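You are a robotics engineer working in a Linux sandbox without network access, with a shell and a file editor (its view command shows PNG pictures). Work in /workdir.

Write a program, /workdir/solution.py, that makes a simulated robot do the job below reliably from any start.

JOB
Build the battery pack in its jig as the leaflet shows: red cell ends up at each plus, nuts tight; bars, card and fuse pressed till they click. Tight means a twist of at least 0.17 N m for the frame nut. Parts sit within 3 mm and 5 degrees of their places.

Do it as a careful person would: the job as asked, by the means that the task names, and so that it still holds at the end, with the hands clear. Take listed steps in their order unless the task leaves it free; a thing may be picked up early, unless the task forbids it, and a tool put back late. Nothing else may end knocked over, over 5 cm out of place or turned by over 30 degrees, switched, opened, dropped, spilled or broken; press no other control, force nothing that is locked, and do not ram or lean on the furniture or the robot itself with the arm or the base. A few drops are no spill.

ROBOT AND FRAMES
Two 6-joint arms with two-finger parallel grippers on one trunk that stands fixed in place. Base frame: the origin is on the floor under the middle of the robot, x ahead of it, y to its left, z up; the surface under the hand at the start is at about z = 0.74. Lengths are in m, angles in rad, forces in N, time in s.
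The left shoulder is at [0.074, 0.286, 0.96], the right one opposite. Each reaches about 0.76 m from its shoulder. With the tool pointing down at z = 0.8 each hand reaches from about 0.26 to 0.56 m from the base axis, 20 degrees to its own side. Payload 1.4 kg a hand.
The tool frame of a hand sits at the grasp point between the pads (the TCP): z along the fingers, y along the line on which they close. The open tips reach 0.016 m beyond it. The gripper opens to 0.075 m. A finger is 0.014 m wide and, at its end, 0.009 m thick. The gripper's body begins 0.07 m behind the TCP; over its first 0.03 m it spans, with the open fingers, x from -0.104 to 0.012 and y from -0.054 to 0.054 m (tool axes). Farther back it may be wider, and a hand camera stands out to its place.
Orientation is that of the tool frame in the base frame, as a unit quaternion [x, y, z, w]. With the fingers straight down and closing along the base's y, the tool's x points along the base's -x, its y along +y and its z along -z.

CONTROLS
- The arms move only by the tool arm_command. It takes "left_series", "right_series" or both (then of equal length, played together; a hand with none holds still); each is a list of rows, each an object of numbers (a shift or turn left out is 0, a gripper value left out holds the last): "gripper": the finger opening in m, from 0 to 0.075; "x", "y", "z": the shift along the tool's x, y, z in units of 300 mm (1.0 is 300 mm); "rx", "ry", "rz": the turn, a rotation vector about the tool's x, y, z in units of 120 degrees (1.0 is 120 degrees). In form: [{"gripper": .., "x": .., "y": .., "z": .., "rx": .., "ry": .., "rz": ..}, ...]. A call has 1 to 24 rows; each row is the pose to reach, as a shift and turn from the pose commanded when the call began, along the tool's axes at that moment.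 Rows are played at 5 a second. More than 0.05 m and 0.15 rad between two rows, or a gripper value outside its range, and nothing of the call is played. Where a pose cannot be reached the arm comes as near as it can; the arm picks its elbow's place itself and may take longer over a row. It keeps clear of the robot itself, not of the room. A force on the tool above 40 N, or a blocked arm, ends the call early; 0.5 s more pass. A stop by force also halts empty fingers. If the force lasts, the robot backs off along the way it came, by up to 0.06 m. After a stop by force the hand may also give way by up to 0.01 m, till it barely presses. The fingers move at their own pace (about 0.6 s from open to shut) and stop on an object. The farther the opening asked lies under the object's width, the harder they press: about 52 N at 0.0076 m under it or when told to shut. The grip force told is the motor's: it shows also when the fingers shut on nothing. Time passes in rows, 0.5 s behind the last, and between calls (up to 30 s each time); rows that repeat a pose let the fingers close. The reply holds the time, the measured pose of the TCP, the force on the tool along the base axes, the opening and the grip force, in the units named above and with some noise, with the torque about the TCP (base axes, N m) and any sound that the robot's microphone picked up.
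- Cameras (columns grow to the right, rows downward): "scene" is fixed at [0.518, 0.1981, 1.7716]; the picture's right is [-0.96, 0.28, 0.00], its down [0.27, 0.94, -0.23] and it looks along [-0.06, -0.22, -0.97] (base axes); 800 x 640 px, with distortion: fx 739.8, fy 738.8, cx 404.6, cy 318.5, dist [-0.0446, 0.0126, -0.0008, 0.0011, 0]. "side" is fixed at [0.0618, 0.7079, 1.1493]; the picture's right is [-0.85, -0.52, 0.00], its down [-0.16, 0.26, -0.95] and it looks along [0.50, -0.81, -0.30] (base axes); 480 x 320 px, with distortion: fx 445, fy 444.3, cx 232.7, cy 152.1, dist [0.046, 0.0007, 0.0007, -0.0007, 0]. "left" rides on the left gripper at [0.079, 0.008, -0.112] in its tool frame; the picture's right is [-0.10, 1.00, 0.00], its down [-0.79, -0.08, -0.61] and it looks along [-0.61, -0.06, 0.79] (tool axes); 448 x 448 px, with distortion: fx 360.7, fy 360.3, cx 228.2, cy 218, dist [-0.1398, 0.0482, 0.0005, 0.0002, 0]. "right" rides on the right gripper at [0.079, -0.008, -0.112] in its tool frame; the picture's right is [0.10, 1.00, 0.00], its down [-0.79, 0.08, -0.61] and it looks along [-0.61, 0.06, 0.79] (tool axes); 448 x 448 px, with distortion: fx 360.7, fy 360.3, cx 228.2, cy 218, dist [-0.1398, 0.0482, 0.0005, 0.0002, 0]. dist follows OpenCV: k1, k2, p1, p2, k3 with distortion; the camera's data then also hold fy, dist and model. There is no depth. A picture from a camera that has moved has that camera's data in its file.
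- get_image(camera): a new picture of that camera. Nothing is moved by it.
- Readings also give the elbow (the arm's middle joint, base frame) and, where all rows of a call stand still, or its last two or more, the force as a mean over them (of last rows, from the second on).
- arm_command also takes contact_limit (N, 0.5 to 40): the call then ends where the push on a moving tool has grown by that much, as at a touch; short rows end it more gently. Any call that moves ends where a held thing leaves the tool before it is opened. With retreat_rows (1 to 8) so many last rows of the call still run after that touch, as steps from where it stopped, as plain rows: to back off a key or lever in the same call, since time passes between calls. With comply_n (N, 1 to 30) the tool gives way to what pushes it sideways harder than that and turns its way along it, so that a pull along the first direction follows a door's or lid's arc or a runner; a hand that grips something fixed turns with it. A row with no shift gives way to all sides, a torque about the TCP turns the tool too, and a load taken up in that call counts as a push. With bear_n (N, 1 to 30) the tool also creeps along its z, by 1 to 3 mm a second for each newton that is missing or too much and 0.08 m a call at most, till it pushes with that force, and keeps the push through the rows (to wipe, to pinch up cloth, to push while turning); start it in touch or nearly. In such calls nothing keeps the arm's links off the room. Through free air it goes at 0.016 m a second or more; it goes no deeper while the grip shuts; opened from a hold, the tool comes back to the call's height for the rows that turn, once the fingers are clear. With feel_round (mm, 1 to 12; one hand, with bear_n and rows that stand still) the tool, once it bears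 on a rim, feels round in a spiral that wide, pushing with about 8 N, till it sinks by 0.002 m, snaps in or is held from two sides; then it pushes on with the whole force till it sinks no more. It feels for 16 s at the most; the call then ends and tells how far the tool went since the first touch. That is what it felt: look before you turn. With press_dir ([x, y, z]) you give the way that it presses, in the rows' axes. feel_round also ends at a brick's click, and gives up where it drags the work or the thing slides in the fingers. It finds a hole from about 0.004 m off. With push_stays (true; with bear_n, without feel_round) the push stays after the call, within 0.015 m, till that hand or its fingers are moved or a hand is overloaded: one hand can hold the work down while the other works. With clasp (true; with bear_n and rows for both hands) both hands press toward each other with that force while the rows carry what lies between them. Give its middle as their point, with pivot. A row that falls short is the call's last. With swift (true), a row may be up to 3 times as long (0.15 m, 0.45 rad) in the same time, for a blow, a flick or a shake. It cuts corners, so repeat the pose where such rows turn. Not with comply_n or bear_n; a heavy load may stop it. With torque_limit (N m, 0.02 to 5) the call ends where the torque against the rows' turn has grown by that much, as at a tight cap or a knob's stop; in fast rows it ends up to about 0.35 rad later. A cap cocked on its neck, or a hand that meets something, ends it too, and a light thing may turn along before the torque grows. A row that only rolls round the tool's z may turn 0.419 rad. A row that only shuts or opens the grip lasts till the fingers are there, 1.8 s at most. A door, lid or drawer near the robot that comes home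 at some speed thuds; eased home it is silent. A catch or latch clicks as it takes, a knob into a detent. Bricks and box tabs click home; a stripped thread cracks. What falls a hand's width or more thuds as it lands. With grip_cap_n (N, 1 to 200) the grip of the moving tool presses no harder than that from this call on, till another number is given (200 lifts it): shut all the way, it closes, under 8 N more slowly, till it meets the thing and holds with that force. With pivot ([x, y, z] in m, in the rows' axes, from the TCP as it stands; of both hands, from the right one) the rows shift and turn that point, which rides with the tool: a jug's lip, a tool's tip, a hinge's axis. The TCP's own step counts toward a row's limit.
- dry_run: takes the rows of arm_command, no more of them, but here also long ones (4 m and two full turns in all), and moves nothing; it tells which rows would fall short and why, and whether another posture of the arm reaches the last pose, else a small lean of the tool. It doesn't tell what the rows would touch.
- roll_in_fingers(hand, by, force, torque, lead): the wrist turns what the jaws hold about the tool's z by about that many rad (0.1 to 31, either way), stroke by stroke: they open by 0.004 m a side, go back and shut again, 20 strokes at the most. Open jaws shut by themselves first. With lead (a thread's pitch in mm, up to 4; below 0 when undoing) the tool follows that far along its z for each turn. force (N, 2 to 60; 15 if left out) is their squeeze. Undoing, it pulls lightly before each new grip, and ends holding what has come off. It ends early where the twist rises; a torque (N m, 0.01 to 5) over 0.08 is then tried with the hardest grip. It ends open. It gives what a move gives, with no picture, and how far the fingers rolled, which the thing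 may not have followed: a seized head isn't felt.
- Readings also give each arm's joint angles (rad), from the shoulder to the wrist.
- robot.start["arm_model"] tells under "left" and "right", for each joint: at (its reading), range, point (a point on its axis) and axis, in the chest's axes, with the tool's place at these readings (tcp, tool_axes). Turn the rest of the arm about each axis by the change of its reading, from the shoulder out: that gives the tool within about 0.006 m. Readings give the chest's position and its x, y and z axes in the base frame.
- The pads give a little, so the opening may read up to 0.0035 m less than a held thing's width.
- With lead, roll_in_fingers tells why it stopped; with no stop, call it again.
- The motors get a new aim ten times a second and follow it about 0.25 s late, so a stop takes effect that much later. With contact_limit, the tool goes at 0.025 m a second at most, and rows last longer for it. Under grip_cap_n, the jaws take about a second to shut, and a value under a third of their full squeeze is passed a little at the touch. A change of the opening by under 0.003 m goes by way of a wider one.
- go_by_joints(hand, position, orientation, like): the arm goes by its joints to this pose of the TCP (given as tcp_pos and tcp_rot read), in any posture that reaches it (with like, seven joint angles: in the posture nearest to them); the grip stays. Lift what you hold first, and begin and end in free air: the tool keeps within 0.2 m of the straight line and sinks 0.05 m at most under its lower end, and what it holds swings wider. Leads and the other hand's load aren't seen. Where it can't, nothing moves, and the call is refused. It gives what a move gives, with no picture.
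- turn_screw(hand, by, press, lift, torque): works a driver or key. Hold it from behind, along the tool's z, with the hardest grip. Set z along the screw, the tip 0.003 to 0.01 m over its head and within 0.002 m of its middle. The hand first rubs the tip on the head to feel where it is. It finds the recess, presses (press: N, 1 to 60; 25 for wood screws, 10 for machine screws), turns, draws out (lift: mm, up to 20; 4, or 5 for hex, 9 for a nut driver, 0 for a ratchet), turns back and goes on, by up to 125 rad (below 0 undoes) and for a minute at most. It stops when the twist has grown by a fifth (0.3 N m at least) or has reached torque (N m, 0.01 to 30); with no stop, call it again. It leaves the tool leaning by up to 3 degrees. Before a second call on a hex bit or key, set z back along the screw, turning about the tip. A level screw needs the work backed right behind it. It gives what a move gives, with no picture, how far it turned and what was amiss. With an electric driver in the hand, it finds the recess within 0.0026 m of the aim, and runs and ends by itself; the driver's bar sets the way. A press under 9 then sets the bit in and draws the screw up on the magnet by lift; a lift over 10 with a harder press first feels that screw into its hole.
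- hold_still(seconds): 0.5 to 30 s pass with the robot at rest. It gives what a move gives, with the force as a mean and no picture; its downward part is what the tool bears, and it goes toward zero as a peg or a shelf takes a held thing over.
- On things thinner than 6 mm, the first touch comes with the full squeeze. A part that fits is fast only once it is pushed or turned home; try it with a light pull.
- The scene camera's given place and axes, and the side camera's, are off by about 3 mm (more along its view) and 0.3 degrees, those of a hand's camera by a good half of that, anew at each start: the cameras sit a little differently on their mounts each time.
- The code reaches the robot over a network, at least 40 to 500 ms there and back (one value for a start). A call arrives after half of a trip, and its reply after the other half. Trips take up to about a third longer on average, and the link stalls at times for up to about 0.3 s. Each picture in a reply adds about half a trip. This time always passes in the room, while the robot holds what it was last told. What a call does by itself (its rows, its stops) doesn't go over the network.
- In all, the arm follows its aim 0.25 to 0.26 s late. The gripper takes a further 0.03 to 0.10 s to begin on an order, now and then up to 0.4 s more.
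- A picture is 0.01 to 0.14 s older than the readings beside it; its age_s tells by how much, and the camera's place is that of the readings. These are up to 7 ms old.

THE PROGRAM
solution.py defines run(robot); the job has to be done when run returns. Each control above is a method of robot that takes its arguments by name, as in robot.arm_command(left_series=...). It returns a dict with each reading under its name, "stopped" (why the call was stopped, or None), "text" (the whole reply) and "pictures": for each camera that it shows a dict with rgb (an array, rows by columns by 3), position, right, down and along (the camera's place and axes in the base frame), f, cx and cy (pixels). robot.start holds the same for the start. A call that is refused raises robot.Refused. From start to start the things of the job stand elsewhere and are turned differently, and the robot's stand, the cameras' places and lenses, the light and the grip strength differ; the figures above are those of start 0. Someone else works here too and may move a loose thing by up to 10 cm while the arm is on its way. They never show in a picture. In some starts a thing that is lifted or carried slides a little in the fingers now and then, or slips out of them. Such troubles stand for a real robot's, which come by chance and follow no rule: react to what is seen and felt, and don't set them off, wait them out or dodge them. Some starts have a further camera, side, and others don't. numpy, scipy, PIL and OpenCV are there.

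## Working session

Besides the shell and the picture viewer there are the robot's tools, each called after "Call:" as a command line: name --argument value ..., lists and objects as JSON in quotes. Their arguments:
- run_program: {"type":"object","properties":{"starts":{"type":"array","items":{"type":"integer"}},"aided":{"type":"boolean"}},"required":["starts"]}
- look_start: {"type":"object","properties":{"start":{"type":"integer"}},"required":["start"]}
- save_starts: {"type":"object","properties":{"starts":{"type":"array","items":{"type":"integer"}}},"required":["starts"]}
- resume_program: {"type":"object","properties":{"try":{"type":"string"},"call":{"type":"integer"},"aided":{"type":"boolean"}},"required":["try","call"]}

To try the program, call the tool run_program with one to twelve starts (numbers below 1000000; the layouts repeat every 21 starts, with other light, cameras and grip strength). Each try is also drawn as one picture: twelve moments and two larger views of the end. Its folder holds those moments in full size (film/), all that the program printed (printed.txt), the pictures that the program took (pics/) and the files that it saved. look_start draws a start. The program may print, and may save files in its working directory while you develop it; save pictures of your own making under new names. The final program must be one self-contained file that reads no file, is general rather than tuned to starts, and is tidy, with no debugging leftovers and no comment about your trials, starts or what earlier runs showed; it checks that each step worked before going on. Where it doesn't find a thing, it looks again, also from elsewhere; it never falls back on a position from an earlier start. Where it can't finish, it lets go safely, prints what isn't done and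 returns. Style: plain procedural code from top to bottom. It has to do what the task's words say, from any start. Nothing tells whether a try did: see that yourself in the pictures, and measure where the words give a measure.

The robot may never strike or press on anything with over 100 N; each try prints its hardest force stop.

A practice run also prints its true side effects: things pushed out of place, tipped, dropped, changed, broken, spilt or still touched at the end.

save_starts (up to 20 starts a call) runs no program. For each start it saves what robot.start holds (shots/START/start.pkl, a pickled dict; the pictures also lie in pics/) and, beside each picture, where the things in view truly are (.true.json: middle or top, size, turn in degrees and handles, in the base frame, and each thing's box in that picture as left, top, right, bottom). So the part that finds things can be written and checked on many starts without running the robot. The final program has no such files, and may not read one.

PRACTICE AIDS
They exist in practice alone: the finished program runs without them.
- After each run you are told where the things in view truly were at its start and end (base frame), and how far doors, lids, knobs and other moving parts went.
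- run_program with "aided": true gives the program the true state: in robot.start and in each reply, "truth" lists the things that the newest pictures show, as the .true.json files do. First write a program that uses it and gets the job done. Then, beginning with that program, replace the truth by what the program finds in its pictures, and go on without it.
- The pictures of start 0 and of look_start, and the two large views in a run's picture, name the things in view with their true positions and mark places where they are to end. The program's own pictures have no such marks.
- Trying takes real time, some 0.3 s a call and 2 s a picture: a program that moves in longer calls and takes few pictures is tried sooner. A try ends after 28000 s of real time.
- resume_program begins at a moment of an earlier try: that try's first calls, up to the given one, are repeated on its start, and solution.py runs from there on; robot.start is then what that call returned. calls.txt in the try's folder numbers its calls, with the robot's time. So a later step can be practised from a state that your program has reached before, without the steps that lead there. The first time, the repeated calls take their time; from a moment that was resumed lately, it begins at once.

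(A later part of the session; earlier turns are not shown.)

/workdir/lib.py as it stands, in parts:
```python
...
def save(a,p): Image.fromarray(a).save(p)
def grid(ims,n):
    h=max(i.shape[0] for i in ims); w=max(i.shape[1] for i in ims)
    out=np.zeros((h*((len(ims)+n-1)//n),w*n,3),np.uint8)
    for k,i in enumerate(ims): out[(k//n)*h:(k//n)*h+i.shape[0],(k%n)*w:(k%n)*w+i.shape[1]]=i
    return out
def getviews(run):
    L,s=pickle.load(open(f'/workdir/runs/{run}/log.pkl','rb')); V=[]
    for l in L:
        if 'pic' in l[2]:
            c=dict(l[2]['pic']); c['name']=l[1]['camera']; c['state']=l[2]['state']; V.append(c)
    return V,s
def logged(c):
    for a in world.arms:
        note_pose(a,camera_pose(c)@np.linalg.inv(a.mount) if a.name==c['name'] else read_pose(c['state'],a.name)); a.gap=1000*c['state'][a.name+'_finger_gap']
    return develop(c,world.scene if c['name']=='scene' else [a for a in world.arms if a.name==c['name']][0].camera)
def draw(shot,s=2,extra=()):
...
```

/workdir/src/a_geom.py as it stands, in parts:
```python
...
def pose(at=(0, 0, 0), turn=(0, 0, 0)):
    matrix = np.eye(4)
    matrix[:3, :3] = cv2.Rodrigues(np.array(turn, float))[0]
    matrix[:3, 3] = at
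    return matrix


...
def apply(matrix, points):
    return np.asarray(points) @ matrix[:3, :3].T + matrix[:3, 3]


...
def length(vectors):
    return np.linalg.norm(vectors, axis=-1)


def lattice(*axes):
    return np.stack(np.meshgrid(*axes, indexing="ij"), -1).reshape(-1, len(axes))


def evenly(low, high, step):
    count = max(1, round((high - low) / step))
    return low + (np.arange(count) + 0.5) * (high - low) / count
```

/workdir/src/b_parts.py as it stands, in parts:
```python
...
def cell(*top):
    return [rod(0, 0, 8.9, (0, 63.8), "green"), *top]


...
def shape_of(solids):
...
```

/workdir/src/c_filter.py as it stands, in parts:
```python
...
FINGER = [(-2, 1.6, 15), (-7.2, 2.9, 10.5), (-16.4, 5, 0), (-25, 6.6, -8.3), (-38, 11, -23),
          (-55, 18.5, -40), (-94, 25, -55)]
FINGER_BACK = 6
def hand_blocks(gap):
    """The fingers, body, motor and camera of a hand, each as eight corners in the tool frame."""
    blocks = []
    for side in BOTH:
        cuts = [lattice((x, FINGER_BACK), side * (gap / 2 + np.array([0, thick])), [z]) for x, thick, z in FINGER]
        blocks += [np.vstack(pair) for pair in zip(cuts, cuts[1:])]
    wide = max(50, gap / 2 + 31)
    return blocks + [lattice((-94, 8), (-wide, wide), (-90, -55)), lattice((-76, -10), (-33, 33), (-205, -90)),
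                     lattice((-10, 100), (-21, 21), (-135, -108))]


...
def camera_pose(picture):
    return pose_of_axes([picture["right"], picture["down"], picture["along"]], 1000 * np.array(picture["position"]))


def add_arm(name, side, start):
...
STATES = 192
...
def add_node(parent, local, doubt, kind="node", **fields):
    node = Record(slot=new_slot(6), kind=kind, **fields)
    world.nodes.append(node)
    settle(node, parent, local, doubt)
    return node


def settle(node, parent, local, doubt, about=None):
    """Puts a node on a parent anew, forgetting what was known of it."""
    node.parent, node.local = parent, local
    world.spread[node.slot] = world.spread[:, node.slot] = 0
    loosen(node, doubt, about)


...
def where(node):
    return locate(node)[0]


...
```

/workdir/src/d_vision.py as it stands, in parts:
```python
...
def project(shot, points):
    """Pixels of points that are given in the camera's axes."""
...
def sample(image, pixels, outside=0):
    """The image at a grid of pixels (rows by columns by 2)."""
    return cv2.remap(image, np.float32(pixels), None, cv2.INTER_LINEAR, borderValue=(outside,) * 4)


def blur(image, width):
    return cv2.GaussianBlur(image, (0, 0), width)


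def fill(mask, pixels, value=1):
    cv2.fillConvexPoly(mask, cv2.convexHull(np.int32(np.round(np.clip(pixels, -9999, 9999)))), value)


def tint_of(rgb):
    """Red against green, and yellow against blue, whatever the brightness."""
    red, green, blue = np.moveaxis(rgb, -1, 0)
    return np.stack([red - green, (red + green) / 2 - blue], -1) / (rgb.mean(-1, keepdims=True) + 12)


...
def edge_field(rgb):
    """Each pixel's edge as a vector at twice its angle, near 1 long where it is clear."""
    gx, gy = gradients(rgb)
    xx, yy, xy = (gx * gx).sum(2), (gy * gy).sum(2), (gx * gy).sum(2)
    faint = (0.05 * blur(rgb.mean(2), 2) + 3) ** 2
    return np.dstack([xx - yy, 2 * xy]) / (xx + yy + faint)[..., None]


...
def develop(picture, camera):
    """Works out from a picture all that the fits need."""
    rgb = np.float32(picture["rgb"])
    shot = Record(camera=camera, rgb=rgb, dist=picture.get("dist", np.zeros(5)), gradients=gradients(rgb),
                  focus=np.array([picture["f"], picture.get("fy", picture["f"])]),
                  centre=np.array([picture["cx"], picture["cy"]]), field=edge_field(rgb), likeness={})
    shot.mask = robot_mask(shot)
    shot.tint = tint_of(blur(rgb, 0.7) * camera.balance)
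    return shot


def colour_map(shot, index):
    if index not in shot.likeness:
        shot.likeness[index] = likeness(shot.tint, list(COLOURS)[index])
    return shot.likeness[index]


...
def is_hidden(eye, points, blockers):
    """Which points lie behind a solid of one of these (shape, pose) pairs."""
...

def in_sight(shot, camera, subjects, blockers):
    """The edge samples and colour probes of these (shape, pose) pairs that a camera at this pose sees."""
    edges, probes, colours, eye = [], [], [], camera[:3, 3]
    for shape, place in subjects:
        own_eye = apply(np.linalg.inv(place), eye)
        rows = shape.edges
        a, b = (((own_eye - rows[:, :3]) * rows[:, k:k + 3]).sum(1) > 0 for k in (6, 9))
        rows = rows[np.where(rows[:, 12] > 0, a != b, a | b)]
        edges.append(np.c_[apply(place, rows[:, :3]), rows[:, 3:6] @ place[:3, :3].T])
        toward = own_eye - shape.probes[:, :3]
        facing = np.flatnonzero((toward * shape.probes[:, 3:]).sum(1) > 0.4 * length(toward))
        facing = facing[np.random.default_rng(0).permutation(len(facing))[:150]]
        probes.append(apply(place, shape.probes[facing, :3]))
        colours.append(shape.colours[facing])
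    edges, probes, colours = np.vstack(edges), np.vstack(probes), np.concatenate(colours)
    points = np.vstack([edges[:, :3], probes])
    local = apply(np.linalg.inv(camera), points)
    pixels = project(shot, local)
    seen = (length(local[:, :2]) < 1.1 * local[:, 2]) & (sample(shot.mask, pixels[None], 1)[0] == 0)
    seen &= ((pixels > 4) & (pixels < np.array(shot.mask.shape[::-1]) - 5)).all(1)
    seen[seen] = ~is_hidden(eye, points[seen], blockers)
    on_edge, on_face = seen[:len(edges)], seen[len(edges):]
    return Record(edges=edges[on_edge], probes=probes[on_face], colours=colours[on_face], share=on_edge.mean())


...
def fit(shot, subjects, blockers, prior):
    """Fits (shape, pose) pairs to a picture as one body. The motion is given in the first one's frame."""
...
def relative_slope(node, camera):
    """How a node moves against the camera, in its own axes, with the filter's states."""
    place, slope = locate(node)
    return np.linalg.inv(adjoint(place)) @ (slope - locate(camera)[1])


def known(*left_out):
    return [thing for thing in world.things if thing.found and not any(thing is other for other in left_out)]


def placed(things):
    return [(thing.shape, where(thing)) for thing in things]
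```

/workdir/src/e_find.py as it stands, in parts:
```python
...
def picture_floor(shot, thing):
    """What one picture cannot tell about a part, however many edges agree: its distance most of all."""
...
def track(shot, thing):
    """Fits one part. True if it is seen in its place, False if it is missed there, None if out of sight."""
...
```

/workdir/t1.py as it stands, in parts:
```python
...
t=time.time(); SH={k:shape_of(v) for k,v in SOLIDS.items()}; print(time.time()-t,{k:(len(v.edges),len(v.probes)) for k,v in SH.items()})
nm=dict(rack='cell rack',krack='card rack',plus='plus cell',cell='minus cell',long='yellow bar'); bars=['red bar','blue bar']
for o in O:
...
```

View /workdir/v/b.png

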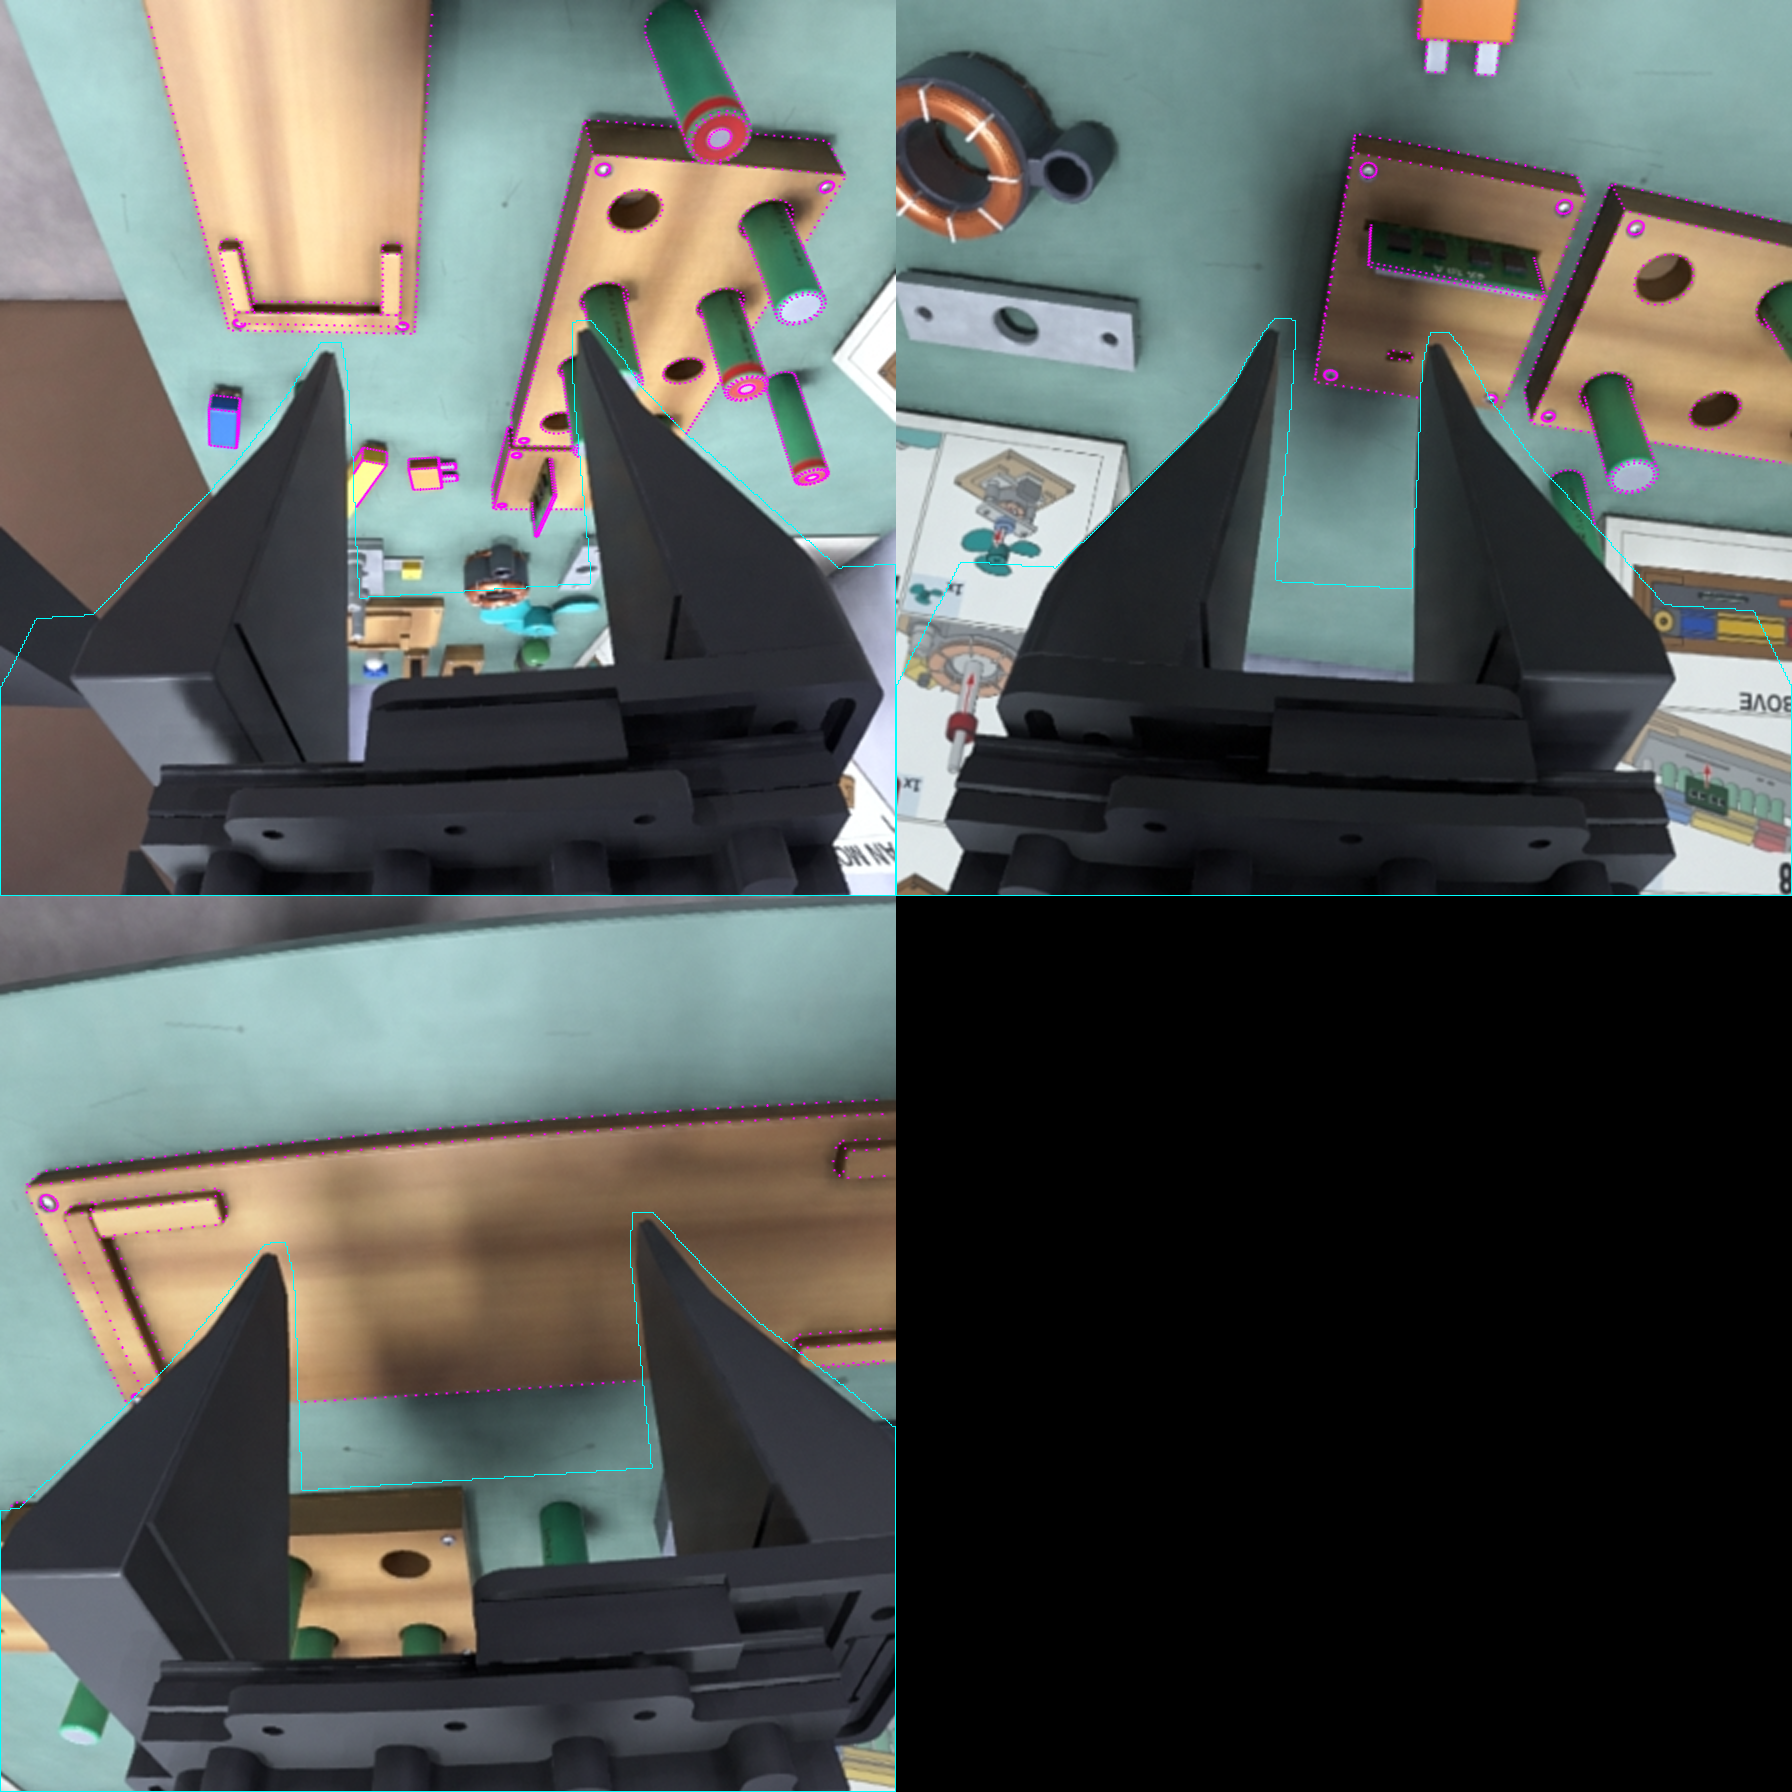

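View /workdir/v/a.png

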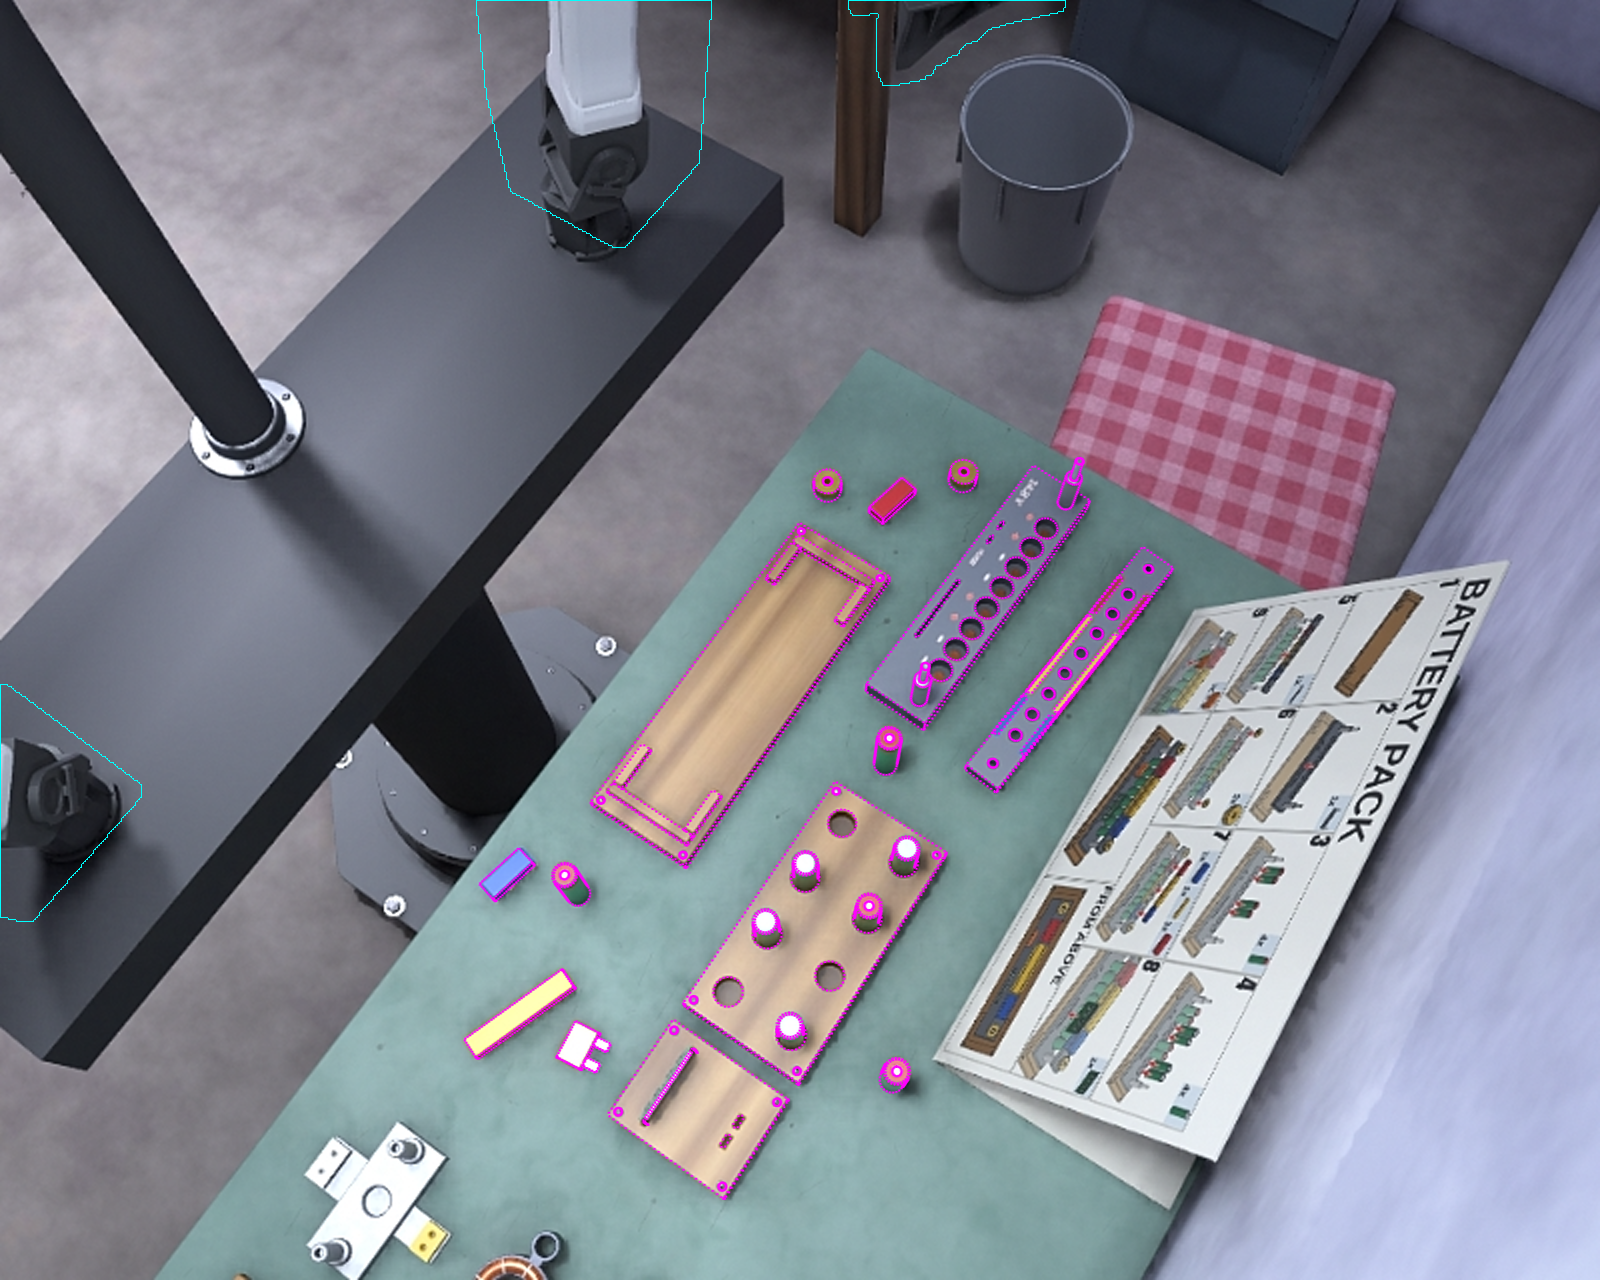

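```bash
cd /workdir/src && python - <<'EOF'
s=open('c_filter.py').read()
s=s.replace("(-55, 18.5, -40), (-94, 25, -55)]","(-55, 18.5, -40), (-94, 25, -55), (-94, 28, -63)]").replace("(-90, -55))","(-90, -63))")
open('c_filter.py','w').write(s)
EOF
cat > col.py <<'EOF'
COLOURS = {"wood": ((0.26, 0.40), 0.08, 0.45), "grey": ((-0.02, -0.13), 0.07, 0.3),
           "green": ((-0.7, 0.05), 0.15, 0.55), "board": ((-0.6, 0.08), 0.15, 0.45), "red": ((1.1, 0.5), 0.16, 0.4), "yellow": ((0.15, 0.8), 0.11, 0.5),
           "blue": ((-0.33, -0.9), 0.16, 0.5), "orange": ((0.5, 0.68), 0.11, 0.55), "brass": ((0.2, 0.65), 0.09, 0.7),
           "silver": ((-0.03, -0.1), 0.07, 0.1)}
EOF
cat >> e_find.py <<'EOF'

# ---------------------------------------------------------------- the table from above

CELL = 2
MAP_X, MAP_Y = np.arange(100, 950, CELL), np.arange(-650, 650, CELL)


def map_index(points):
    """The row and column of the table's maps at these points."""
    return (points[..., :2] - (MAP_X[0], MAP_Y[0])) / CELL


def table_level():
    return world.table.local[2, 3]


def plan_view(shot, height):
    """For each cell of the maps, the pixel that shows it if it lies so high above the table."""
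    points = lattice(MAP_X, MAP_Y, [table_level() + height]).reshape(len(MAP_X), len(MAP_Y), 3)
    local = apply(np.linalg.inv(where(shot.camera)), points)
    return np.where((length(local[..., :2]) < 1.1 * local[..., 2])[..., None], project(shot, local), -9)


def silhouettes(shot, things, margin):
    mask = np.zeros_like(shot.mask)
    view = np.linalg.inv(where(shot.camera))
    for shape, place in placed(things):
        for corners in shape.corners:
            local = apply(view @ place, corners)
            if (length(local[:, :2]) < 1.2 * local[:, 2]).any():
                fill(mask, project(shot, local))
    return cv2.dilate(mask, np.ones((2 * margin + 1,) * 2, np.uint8))


def survey_table(shot):
    """Maps the table top, and the heights of what stands on it and is not a part of the job."""
    pixels = plan_view(shot, 0)
    in_view = sample(shot.mask, pixels, 1) == 0
    rgb = blur(sample(shot.rgb, pixels), 1)
    tint, bright = tint_of(rgb), rgb.mean(2)
    middle = in_view & (np.abs(MAP_X - 480) < 150)[:, None] & (np.abs(MAP_Y) < 300)
    usual = np.median(tint[middle], 0)
    strength = np.clip(tint @ usual / (usual @ usual), 0.65, 1.5)[..., None]
    bare = in_view & (length(tint - strength * usual) < 0.06) & (bright > 0.3 * np.median(bright[middle]))
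    square = np.ones((3, 3), np.uint8)
    bare = cv2.morphologyEx(np.uint8(bare), cv2.MORPH_OPEN, square)
    if world.top is None:
        _, labels, sizes, _ = cv2.connectedComponentsWithStats(bare)
        world.top = np.zeros_like(bare)
        for label in np.flatnonzero(sizes[1:, 4] > 0.1 * sizes[1:, 4].max()) + 1:
            world.top[labels == label] = 1
        fill(world.top, np.argwhere(world.top)[:, ::-1])
    rows, columns = np.nonzero(world.top)
    behind = (np.cumsum(cv2.erode(world.top, square, iterations=3), 0) > 0)
    strange = behind & in_view & (bare == 0) & (sample(silhouettes(shot, known(), 3), pixels) == 0)
    _, labels, sizes, _ = cv2.connectedComponentsWithStats(cv2.morphologyEx(np.uint8(strange), cv2.MORPH_OPEN, square))
    large = (labels > 0) & (sizes[labels, 4] * CELL ** 2 > 15000)
    ramp = LEAFLET_SLOPE * CELL * np.cumsum(np.maximum.accumulate(large, 0), 0)
    heights = np.maximum(ramp, np.where((labels > 0) & ~large, STRANGER_HEIGHT, 0))
    world.strangers = np.float32(np.where(in_view, heights, np.maximum(ramp, world.strangers)))
    world.leaflets = ramp > 0


LEAFLET_SLOPE = 1.9
STRANGER_HEIGHT = 70


def height_map(things):
    """How high these parts reach above the table, cell by cell."""
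    heights = np.zeros((len(MAP_X), len(MAP_Y)), np.float32)
    blocks = [apply(place, corners) for shape, place in placed(things) for corners in shape.corners]
    for block in sorted(blocks, key=lambda corners: corners[:, 2].max()):
        fill(heights, map_index(block)[:, ::-1], float(block[:, 2].max() - table_level()))
    return heights


def height_at(heights, points):
    rows, columns = np.moveaxis(np.int32(map_index(points) + 0.5), -1, 0)
    return heights[np.clip(rows, 0, len(MAP_X) - 1), np.clip(columns, 0, len(MAP_Y) - 1)]


# ---------------------------------------------------------------- finding a part anew

ON_END, ON_BACK, ON_FACE, ON_HEAD = (0, 0, 0), (0, 90, 0), (0, -90, 0), (180, 0, 0)
FIXED = ("jig", "cell rack", "card rack")


def resting(shape, turn):
    """The pose of a part that is turned so (in degrees), with its middle over the origin and lying on z = 0."""
    place = pose(turn=np.array(turn) * DEG)
    low = min(apply(place, corners)[:, 2].min() for corners in shape.corners)
    return pose((*-apply(place, shape.middle)[:2], -low)) @ place


def stencil(shape, rest):
    """A part from straight above: its level, its edges and colours at about that level, and a ring round it."""
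    eye = np.array([0.0, 0.0, 1e5])
    edges = facing_edges(shape, rest, eye)
    edges = edges[~is_hidden(eye, edges[:, :3], [(shape, rest)]) & (length(edges[:, 3:5]) > 0.1)]
    level = np.median(edges[:, 2])
    probes = apply(rest, shape.probes[:, :3])
    upward = (shape.probes[:, 3:] @ rest[2, :3] > 0.4) & (np.abs(probes[:, 2] - level) < 9)
    upward &= ~is_hidden(eye, probes, [(shape, rest)])
    hull = cv2.convexHull(np.float32(apply(rest, np.vstack(shape.corners))[:, :2]))
    around = lattice(*[np.arange(low - 7, high + 7, 2.0) for low, high in zip(hull.min(0)[0], hull.max(0)[0])])
    ring = around[[2.5 < -cv2.pointPolygonTest(hull, tuple(point), True) < 7 for point in around]]
    return level, edges[np.abs(edges[:, 2] - level) < 4], probes[upward, :2], shape.colours[upward], ring


def stencil_score(image, points, weights):
    """The weighted sum of the image at these points round each cell."""
    cells = np.int32(np.round(points / CELL))
    half = np.abs(cells).max(0)
    kernel = np.zeros(2 * half + 1, np.float32)
    np.add.at(kernel, tuple((cells + half).T), weights)
    return cv2.filter2D(image, -1, kernel, borderType=cv2.BORDER_CONSTANT)


def likely_places(shot, thing, rest, count):
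    """The poses in which a part that rests so is most like what the picture shows."""
    level, edges, probes, colours, ring = stencil(thing.shape, rest)
    pixels = plan_view(shot, level)
    taken = silhouettes(shot, [other for other in known(thing) if other.kind not in FIXED or thing.kind in FIXED], 0)
    free = sample(shot.mask | taken, pixels, 1) == 0
    allowed = free & (cv2.dilate(world.top, np.ones((9, 9), np.uint8)) > 0) & (world.strangers < 100)
    if not allowed.any():
        return []
    window = tuple(slice(max(0, k.min() - 20), k.max() + 20) for k in np.nonzero(allowed))
    pixels, free, allowed = pixels[window], free[window], allowed[window]
    field = [blur(layer * free, 0.8) for layer in cv2.split(edge_field(sample(shot.rgb, pixels)))]
    maps = {colour: sample(colour_map(shot, colour), pixels) * free for colour in set(colours)}
    main = np.bincount(colours).argmax()
    is_round = thing.shape.solids[0].round and abs(rest[2, 2]) > 0.9
    yaws = [0] if is_round else evenly(0, 2 * np.pi, max(6 / thing.shape.radius, 6 * DEG))
    best, best_yaw = np.full(free.shape, -1, np.float32), np.zeros(free.shape)
    for yaw in yaws:
        turn = pose(turn=(0, 0, yaw))[:2, :2].T
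        size, angle = length(edges[:, 3:5]), 2 * (np.arctan2(edges[:, 4], edges[:, 3]) + yaw)
        score = sum(stencil_score(layer, edges[:, :2] @ turn, wave * size / size.sum())
                    for layer, wave in zip(field, (np.cos(angle), -np.sin(angle))))
        for colour, image in maps.items():
            points = probes[colours == colour]
            weights = np.full(len(points), (0.25 + 0.25 * (colour == main) * len(maps)) / len(points) / len(maps))
            if colour == main:
                points, weights = np.vstack([points, ring]), np.r_[weights, np.full(len(ring), -0.3 / len(ring))]
            score += stencil_score(image, points @ turn, weights)
        best_yaw[score > best] = yaw
        best = np.maximum(best, score)
    best[~allowed] = -1
    places = []
    for _ in range(count):
        row, column = np.unravel_index(best.argmax(), best.shape)
        at = (MAP_X[window[0]][row], MAP_Y[window[1]][column], table_level())
        places.append((pose(at, (0, 0, best_yaw[row, column])) @ rest, best[row, column]))
        cv2.circle(best, (int(column), int(row)), 6, -1, -1)
    return places

EOF
python - <<'EOF'
s=open('/workdir/src/d_vision.py').read()
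s=s.replace('''        own_eye = apply(np.linalg.inv(place), eye)
        rows = shape.edges
        a, b = (((own_eye - rows[:, :3]) * rows[:, k:k + 3]).sum(1) > 0 for k in (6, 9))
        rows = rows[np.where(rows[:, 12] > 0, a != b, a | b)]
        edges.append(np.c_[apply(place, rows[:, :3]), rows[:, 3:6] @ place[:3, :3].T])
        toward = own_eye - shape.probes[:, :3]
''','''        edges.append(facing_edges(shape, place, eye))
        toward = apply(np.linalg.inv(place), eye) - shape.probes[:, :3]
''')
s=s.replace('''def in_sight(''','''def facing_edges(shape, place, eye):
    """The edge samples of a shape that face the eye, as rows of point and direction."""
    toward = apply(np.linalg.inv(place), eye) - shape.edges[:, :3]
    a, b = ((toward * shape.edges[:, k:k + 3]).sum(1) > 0 for k in (6, 9))
    rows = shape.edges[np.where(shape.edges[:, 12] > 0, a != b, a | b)]
    return np.c_[apply(place, rows[:, :3]), rows[:, 3:6] @ place[:3, :3].T]


def in_sight(''')
s=s.replace("tint_of(blur(rgb, 0.7) * camera.balance)","tint_of(blur(rgb, 0.7))")
open('/workdir/src/d_vision.py','w').write(s)
EOF
cat >> /workdir/lib.py <<'EOF'
def logrun(k): return getviews(f'008_start{k}' if k<12 else f'009_start{k}')
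EOF
cat > /workdir/t2.py <<'EOF'
from lib import *
SH={k:shape_of(v) for k,v in SOLIDS.items()}
kinds=['jig','cell rack','card rack','holder','frame']+['plus cell']*4+['minus cell']*4+['yellow bar','blue bar','red bar','nut','nut','fuse']
ims=[]
for k in map(int,sys.argv[1:]):
    V,s=logrun(k)
    world.__dict__.update(state=np.zeros(STATES),spread=np.zeros((STATES,STATES)),used=0,nodes=[],things=[],top=None,strangers=0)
    world.table=add_node(None,pose((0,0,740)),[0,0,10,0,0,0])
    world.scene=add_node(None,camera_pose(s['pictures']['scene']),[3,3,5,.005,.005,.005])
    world.arms=[add_arm('left',1,s),add_arm('right',-1,s)]
    shot=logged(V[0]); survey_table(shot); world.strangers*=0; t=time.time(); print('start',k)
    for kind in kinds:
        th=add_node(world.table,np.eye(4),np.zeros(6),kind=kind,shape=SH[kind],found=False); world.things.append(th)
        res=[]
        for pl,sc in likely_places(shot,th,resting(th.shape,ON_BACK if kind=='fuse' else ON_END),5):
            settle(th,world.table,np.linalg.inv(where(world.table))@pl,[2,2,2 if 'cell' in kind[-4:] else .05,.002,.002,.1])
            slope, floor = relative_slope(th, shot.camera), picture_floor(shot, th)
            r=fit(shot,placed([th]),placed(known(th)),slope@world.spread@slope.T+floor)
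            if r: res.append((r.quality+sc,sc,r.support,r.colour,th.local))
        res.sort(key=lambda r:-r[0])
        print(' ',kind.ljust(10),res[0][4][:2,3].round(0),' | '.join(f'{r[1]:.2f} {r[2]:.2f} {r[3]:.2f}' for r in res))
        settle(th,world.table,res[0][4],[2,2,2 if 'cell' in kind[-4:] else .05,.002,.002,.1]); th.found=True; track(shot,th)
    print(time.time()-t)
    survey_table(shot)
    im=draw(shot,1); o=np.uint8(sample(shot.rgb,plan_view(shot,0))); o[...,0]=np.where(world.strangers>0,np.minimum(255,120+world.strangers/2),o[...,0]); o[world.top==0]//=2
    ims+=[im,o[::-1,::-1]]
save(grid(ims,2),'v/a.png')
EOF
cd /workdir; export OMP_NUM_THREADS=1; python t2.py 0 2 8
```

```text
start 0
  jig        [416. -78.] 0.81 0.83 0.90 | 0.68 0.82 0.90 | 0.67 0.83 0.90 | 0.63 0.79 0.91 | 0.60 0.74 0.90
  cell rack  [ 572. -208.] 0.82 0.85 0.82 | 0.57 0.86 0.86 | 0.64 0.62 0.83 | 0.64 0.54 0.82 | 0.58 0.52 0.71
  card rack  [ 572. -360.] 0.90 0.86 0.79 | 0.64 0.68 0.86 | 0.62 0.54 0.76 | 0.63 0.56 0.64 | 0.64 0.50 0.64
  holder     [520.  78.] 0.91 0.91 0.95 | 0.75 0.67 0.86 | 0.75 0.64 0.87 | 0.66 0.60 0.80 | 0.65 0.57 0.79
  frame      [634. 100.] 0.88 0.90 0.87 | 0.75 0.78 0.70 | 0.74 0.82 0.58 | 0.71 0.82 0.43 | 0.66 0.76 0.19
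  plus cell  [ 366. -272.] 1.02 0.99 0.74 | 1.06 0.92 0.45 | 0.86 0.88 0.45 | 0.81 0.88 0.44 | 0.69 0.33 0.01
  plus cell  [ 656. -218.] 1.06 0.92 0.45 | 0.86 0.88 0.45 | 0.81 0.88 0.44 | 0.68 0.60 0.02 | 0.69 0.35 0.01
  plus cell  [ 474. -138.] 0.86 0.88 0.45 | 0.80 0.88 0.44 | 0.69 0.60 0.02 | 0.69 0.35 0.01 | 0.66 0.35 0.02
  plus cell  [ 600. -234.] 0.81 0.88 0.44 | 0.66 0.45 0.50 | 0.68 0.60 0.02 | 0.69 0.35 0.01 | 0.66 0.36 0.02
  minus cell [ 600. -284.] 1.04 0.83 0.48 | 1.09 0.66 0.52 | 1.04 0.68 0.54 | 1.06 0.63 0.49 | 0.74 0.50 0.23
  minus cell [ 600. -134.] 1.09 0.67 0.52 | 1.04 0.69 0.54 | 1.06 0.63 0.49 | 0.73 0.50 0.23 | 0.71 0.32 0.51
  minus cell [ 544. -234.] 1.04 0.69 0.54 | 1.06 0.63 0.49 | 0.68 0.60 0.31 | 0.73 0.50 0.23 | 0.71 0.32 0.51
  minus cell [ 544. -184.] 1.05 0.65 0.49 | 0.69 0.61 0.31 | 0.67 0.47 0.49 | 0.74 0.51 0.23 | 0.71 0.33 0.51
  yellow bar [ 434. -312.] 1.21 0.70 0.76 | 0.89 0.47 0.66 | 0.87 0.48 0.64 | 0.77 0.59 0.20 | 0.77 0.50 0.23
  blue bar   [ 408. -396.] 1.14 0.79 0.93 | 0.59 0.81 0.01 | 0.67 0.46 0.42 | 0.73 0.63 0.00 | 0.63 0.39 0.23
  red bar    [352. -84.] 1.18 0.69 0.99 | 0.71 0.50 0.85 | 0.62 0.87 0.31 | 0.74 0.48 0.52 | 0.68 0.39 0.46
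  nut        [374. 172.] 1.20 0.87 0.83 | 0.83 0.85 0.10 | 0.75 0.53 0.60 | 0.57 0.36 0.00
  nut        [364. 116.] 0.83 0.85 0.10 | 0.75 0.53 0.59 | 0.57 0.36 0.00
  fuse       [ 459. -248.] 0.85 0.86 0.87 | 0.59 0.56 0.61 | 0.53 0.38 0.70 | 0.54 0.30 0.70 | 0.54 0.27 0.71
18.135499477386475
start 2
  jig        [374.  66.] 0.92 0.91 0.99 | 0.74 0.93 0.98 | 0.73 0.92 0.99 | 0.69 0.85 0.98 | 0.67 0.84 0.99
  cell rack  [530. -64.] 0.87 0.90 0.93 | 0.54 0.90 0.90 | 0.64 0.60 0.80 | 0.59 0.59 0.79 | 0.52 0.51 0.71
  card rack  [ 530. -216.] 0.93 0.95 0.84 | 0.67 0.72 0.76 | 0.59 0.59 0.73 | 0.69 0.44 0.68 | 0.67 0.45 0.69
  holder     [488. 238.] 1.00 0.84 0.78 | 0.82 0.59 0.71 | 0.81 0.58 0.68 | 0.72 0.56 0.59 | 0.67 0.52 0.60
  frame      [582. 226.] 0.97 0.98 0.81 | 0.82 0.86 0.60 | 0.79 0.87 0.49 | 0.71 0.82 0.26 | 0.70 0.79 0.18
  plus cell  [500.  76.] 1.03 0.95 0.46 | 1.01 0.97 0.43 | 0.94 0.91 0.38 | 0.87 0.93 0.45 | 0.69 0.62 0.18
  plus cell  [ 634. -122.] 1.00 0.96 0.43 | 0.93 0.91 0.38 | 0.87 0.93 0.44 | 0.69 0.65 0.19 | 0.68 0.35 0.57
  plus cell  [ 364. -140.] 0.94 0.91 0.38 | 0.87 0.93 0.45 | 0.69 0.62 0.19 | 0.68 0.36 0.56 | 0.68 0.35 0.57
  plus cell  [556. -38.] 0.87 0.93 0.44 | 0.69 0.62 0.19 | 0.65 0.67 0.17 | 0.68 0.36 0.56 | 0.68 0.35 0.57
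  minus cell [ 556. -138.] 1.05 0.87 0.53 | 1.06 0.81 0.54 | 1.06 0.69 0.55 | 1.05 0.67 0.55 | 0.72 0.60 0.52
  minus cell [556.  12.] 1.06 0.81 0.54 | 1.06 0.69 0.55 | 1.05 0.69 0.55 | 0.72 0.60 0.52 | 0.71 0.56 0.52
  minus cell [502. -38.] 1.06 0.69 0.55 | 1.05 0.69 0.55 | 0.72 0.60 0.52 | 0.70 0.56 0.52 | 0.67 0.72 0.20
  minus cell [502. -88.] 1.05 0.73 0.55 | 0.71 0.60 0.52 | 0.70 0.57 0.52 | 0.67 0.70 0.20 | 0.64 0.35 0.10
  yellow bar [ 386. -234.] 1.12 0.73 0.63 | 0.84 0.51 0.53 | 0.76 0.78 0.17 | 0.80 0.47 0.54 | 0.71 0.51 0.26
  blue bar   [ 314. -158.] 1.07 0.84 0.99 | 0.67 0.93 0.00 | 0.78 0.68 0.21 | 0.62 0.60 0.20 | 0.61 0.50 0.14
  red bar    [384. 268.] 1.14 0.92 0.99 | 0.67 0.84 0.23 | 0.65 0.85 0.19 | 0.70 0.43 0.80 | 0.62 0.65 0.26
  nut        [330. 252.] 1.11 0.84 0.75 | 1.13 0.81 0.76
  nut        [420. 322.] 1.13 0.81 0.76 | 0.52 0.56 0.31
  fuse       [ 453. -226.] 0.53 0.82 0.47 | 0.45 0.92 0.05 | 0.42 0.52 0.50 | 0.46 0.43 0.49 | 0.46 0.40 0.49
19.072783708572388
start 8
  jig        [ 320. -134.] 0.80 0.92 0.90 | 0.68 0.91 0.90 | 0.66 0.90 0.90 | 0.64 0.89 0.90 | 0.60 0.88 0.90
  cell rack  [ 476. -264.] 0.84 0.90 0.89 | 0.58 0.65 0.86 | 0.63 0.58 0.87 | 0.54 0.51 0.67 | 0.45 0.47 0.77
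  card rack  [ 476. -416.] 0.94 0.97 0.89 | 0.64 0.63 0.80 | 0.61 0.54 0.85 | 0.66 0.53 0.72 | 0.66 0.45 0.72
  holder     [442.  48.] 0.87 0.89 0.85 | 0.74 0.71 0.79 | 0.73 0.67 0.81 | 0.65 0.64 0.72 | 0.62 0.58 0.75
  frame      [518.  12.] 0.93 0.96 0.84 | 0.78 0.82 0.77 | 0.77 0.82 0.67 | 0.74 0.87 0.55 | 0.75 0.87 0.39
  plus cell  [ 560. -258.] 1.00 0.94 0.43 | 0.94 0.76 0.42 | 0.77 0.87 0.43 | 0.82 0.60 0.43 | 0.69 0.73 0.02
  plus cell  [ 316. -352.] 0.95 0.77 0.42 | 0.77 0.87 0.43 | 0.82 0.60 0.43 | 0.68 0.58 0.49 | 0.68 0.74 0.02
  plus cell  [ 502. -288.] 0.77 0.87 0.43 | 0.82 0.60 0.43 | 0.68 0.59 0.49 | 0.67 0.74 0.02 | 0.68 0.39 0.49
  plus cell  [ 448. -188.] 0.82 0.60 0.43 | 0.68 0.58 0.49 | 0.68 0.74 0.02 | 0.68 0.39 0.49 | 0.65 0.50 0.02
  minus cell [ 448. -238.] 1.03 0.85 0.38 | 0.99 0.82 0.39 | 1.04 0.74 0.39 | 1.01 0.76 0.38 | 0.83 0.71 0.42
  minus cell [ 504. -338.] 0.99 0.82 0.39 | 1.04 0.74 0.39 | 1.01 0.76 0.38 | 0.84 0.72 0.42 | 0.72 0.44 0.38
  minus cell [ 502. -188.] 1.04 0.76 0.39 | 1.01 0.76 0.38 | 0.83 0.72 0.42 | 0.70 0.58 0.47 | 0.72 0.47 0.38
  minus cell [ 448. -288.] 1.01 0.76 0.38 | 0.85 0.72 0.42 | 0.68 0.65 0.46 | 0.70 0.59 0.47 | 0.72 0.44 0.38
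  yellow bar [ 572. -420.] 1.21 0.98 0.87 | 0.89 0.76 0.76 | 0.89 0.75 0.73 | 0.76 0.79 0.16 | 0.75 0.64 0.09
  blue bar   [ 542. -148.] 1.12 0.72 0.95 | 0.73 0.91 0.00 | 0.75 0.75 0.16 | 0.63 0.35 0.73 | 0.59 0.65 0.16
  red bar    [378.  90.] 1.18 0.91 0.98 | 0.65 0.51 0.76 | 0.73 0.51 0.46 | 0.68 0.62 0.27 | 0.65 0.52 0.27
  nut        [376.  30.] 1.16 0.94 0.86 | 0.71 0.51 0.68 | 0.63 0.39 0.00
  nut        [ 374. -592.] 0.71 0.51 0.67 | 0.55 0.63 0.00 | 0.63 0.39 0.00
  fuse       [292. -19.] 0.52 0.85 0.46 | 0.53 0.75 0.41 | 0.43 0.62 0.41 | 0.43 0.48 0.36
13.828496932983398
```

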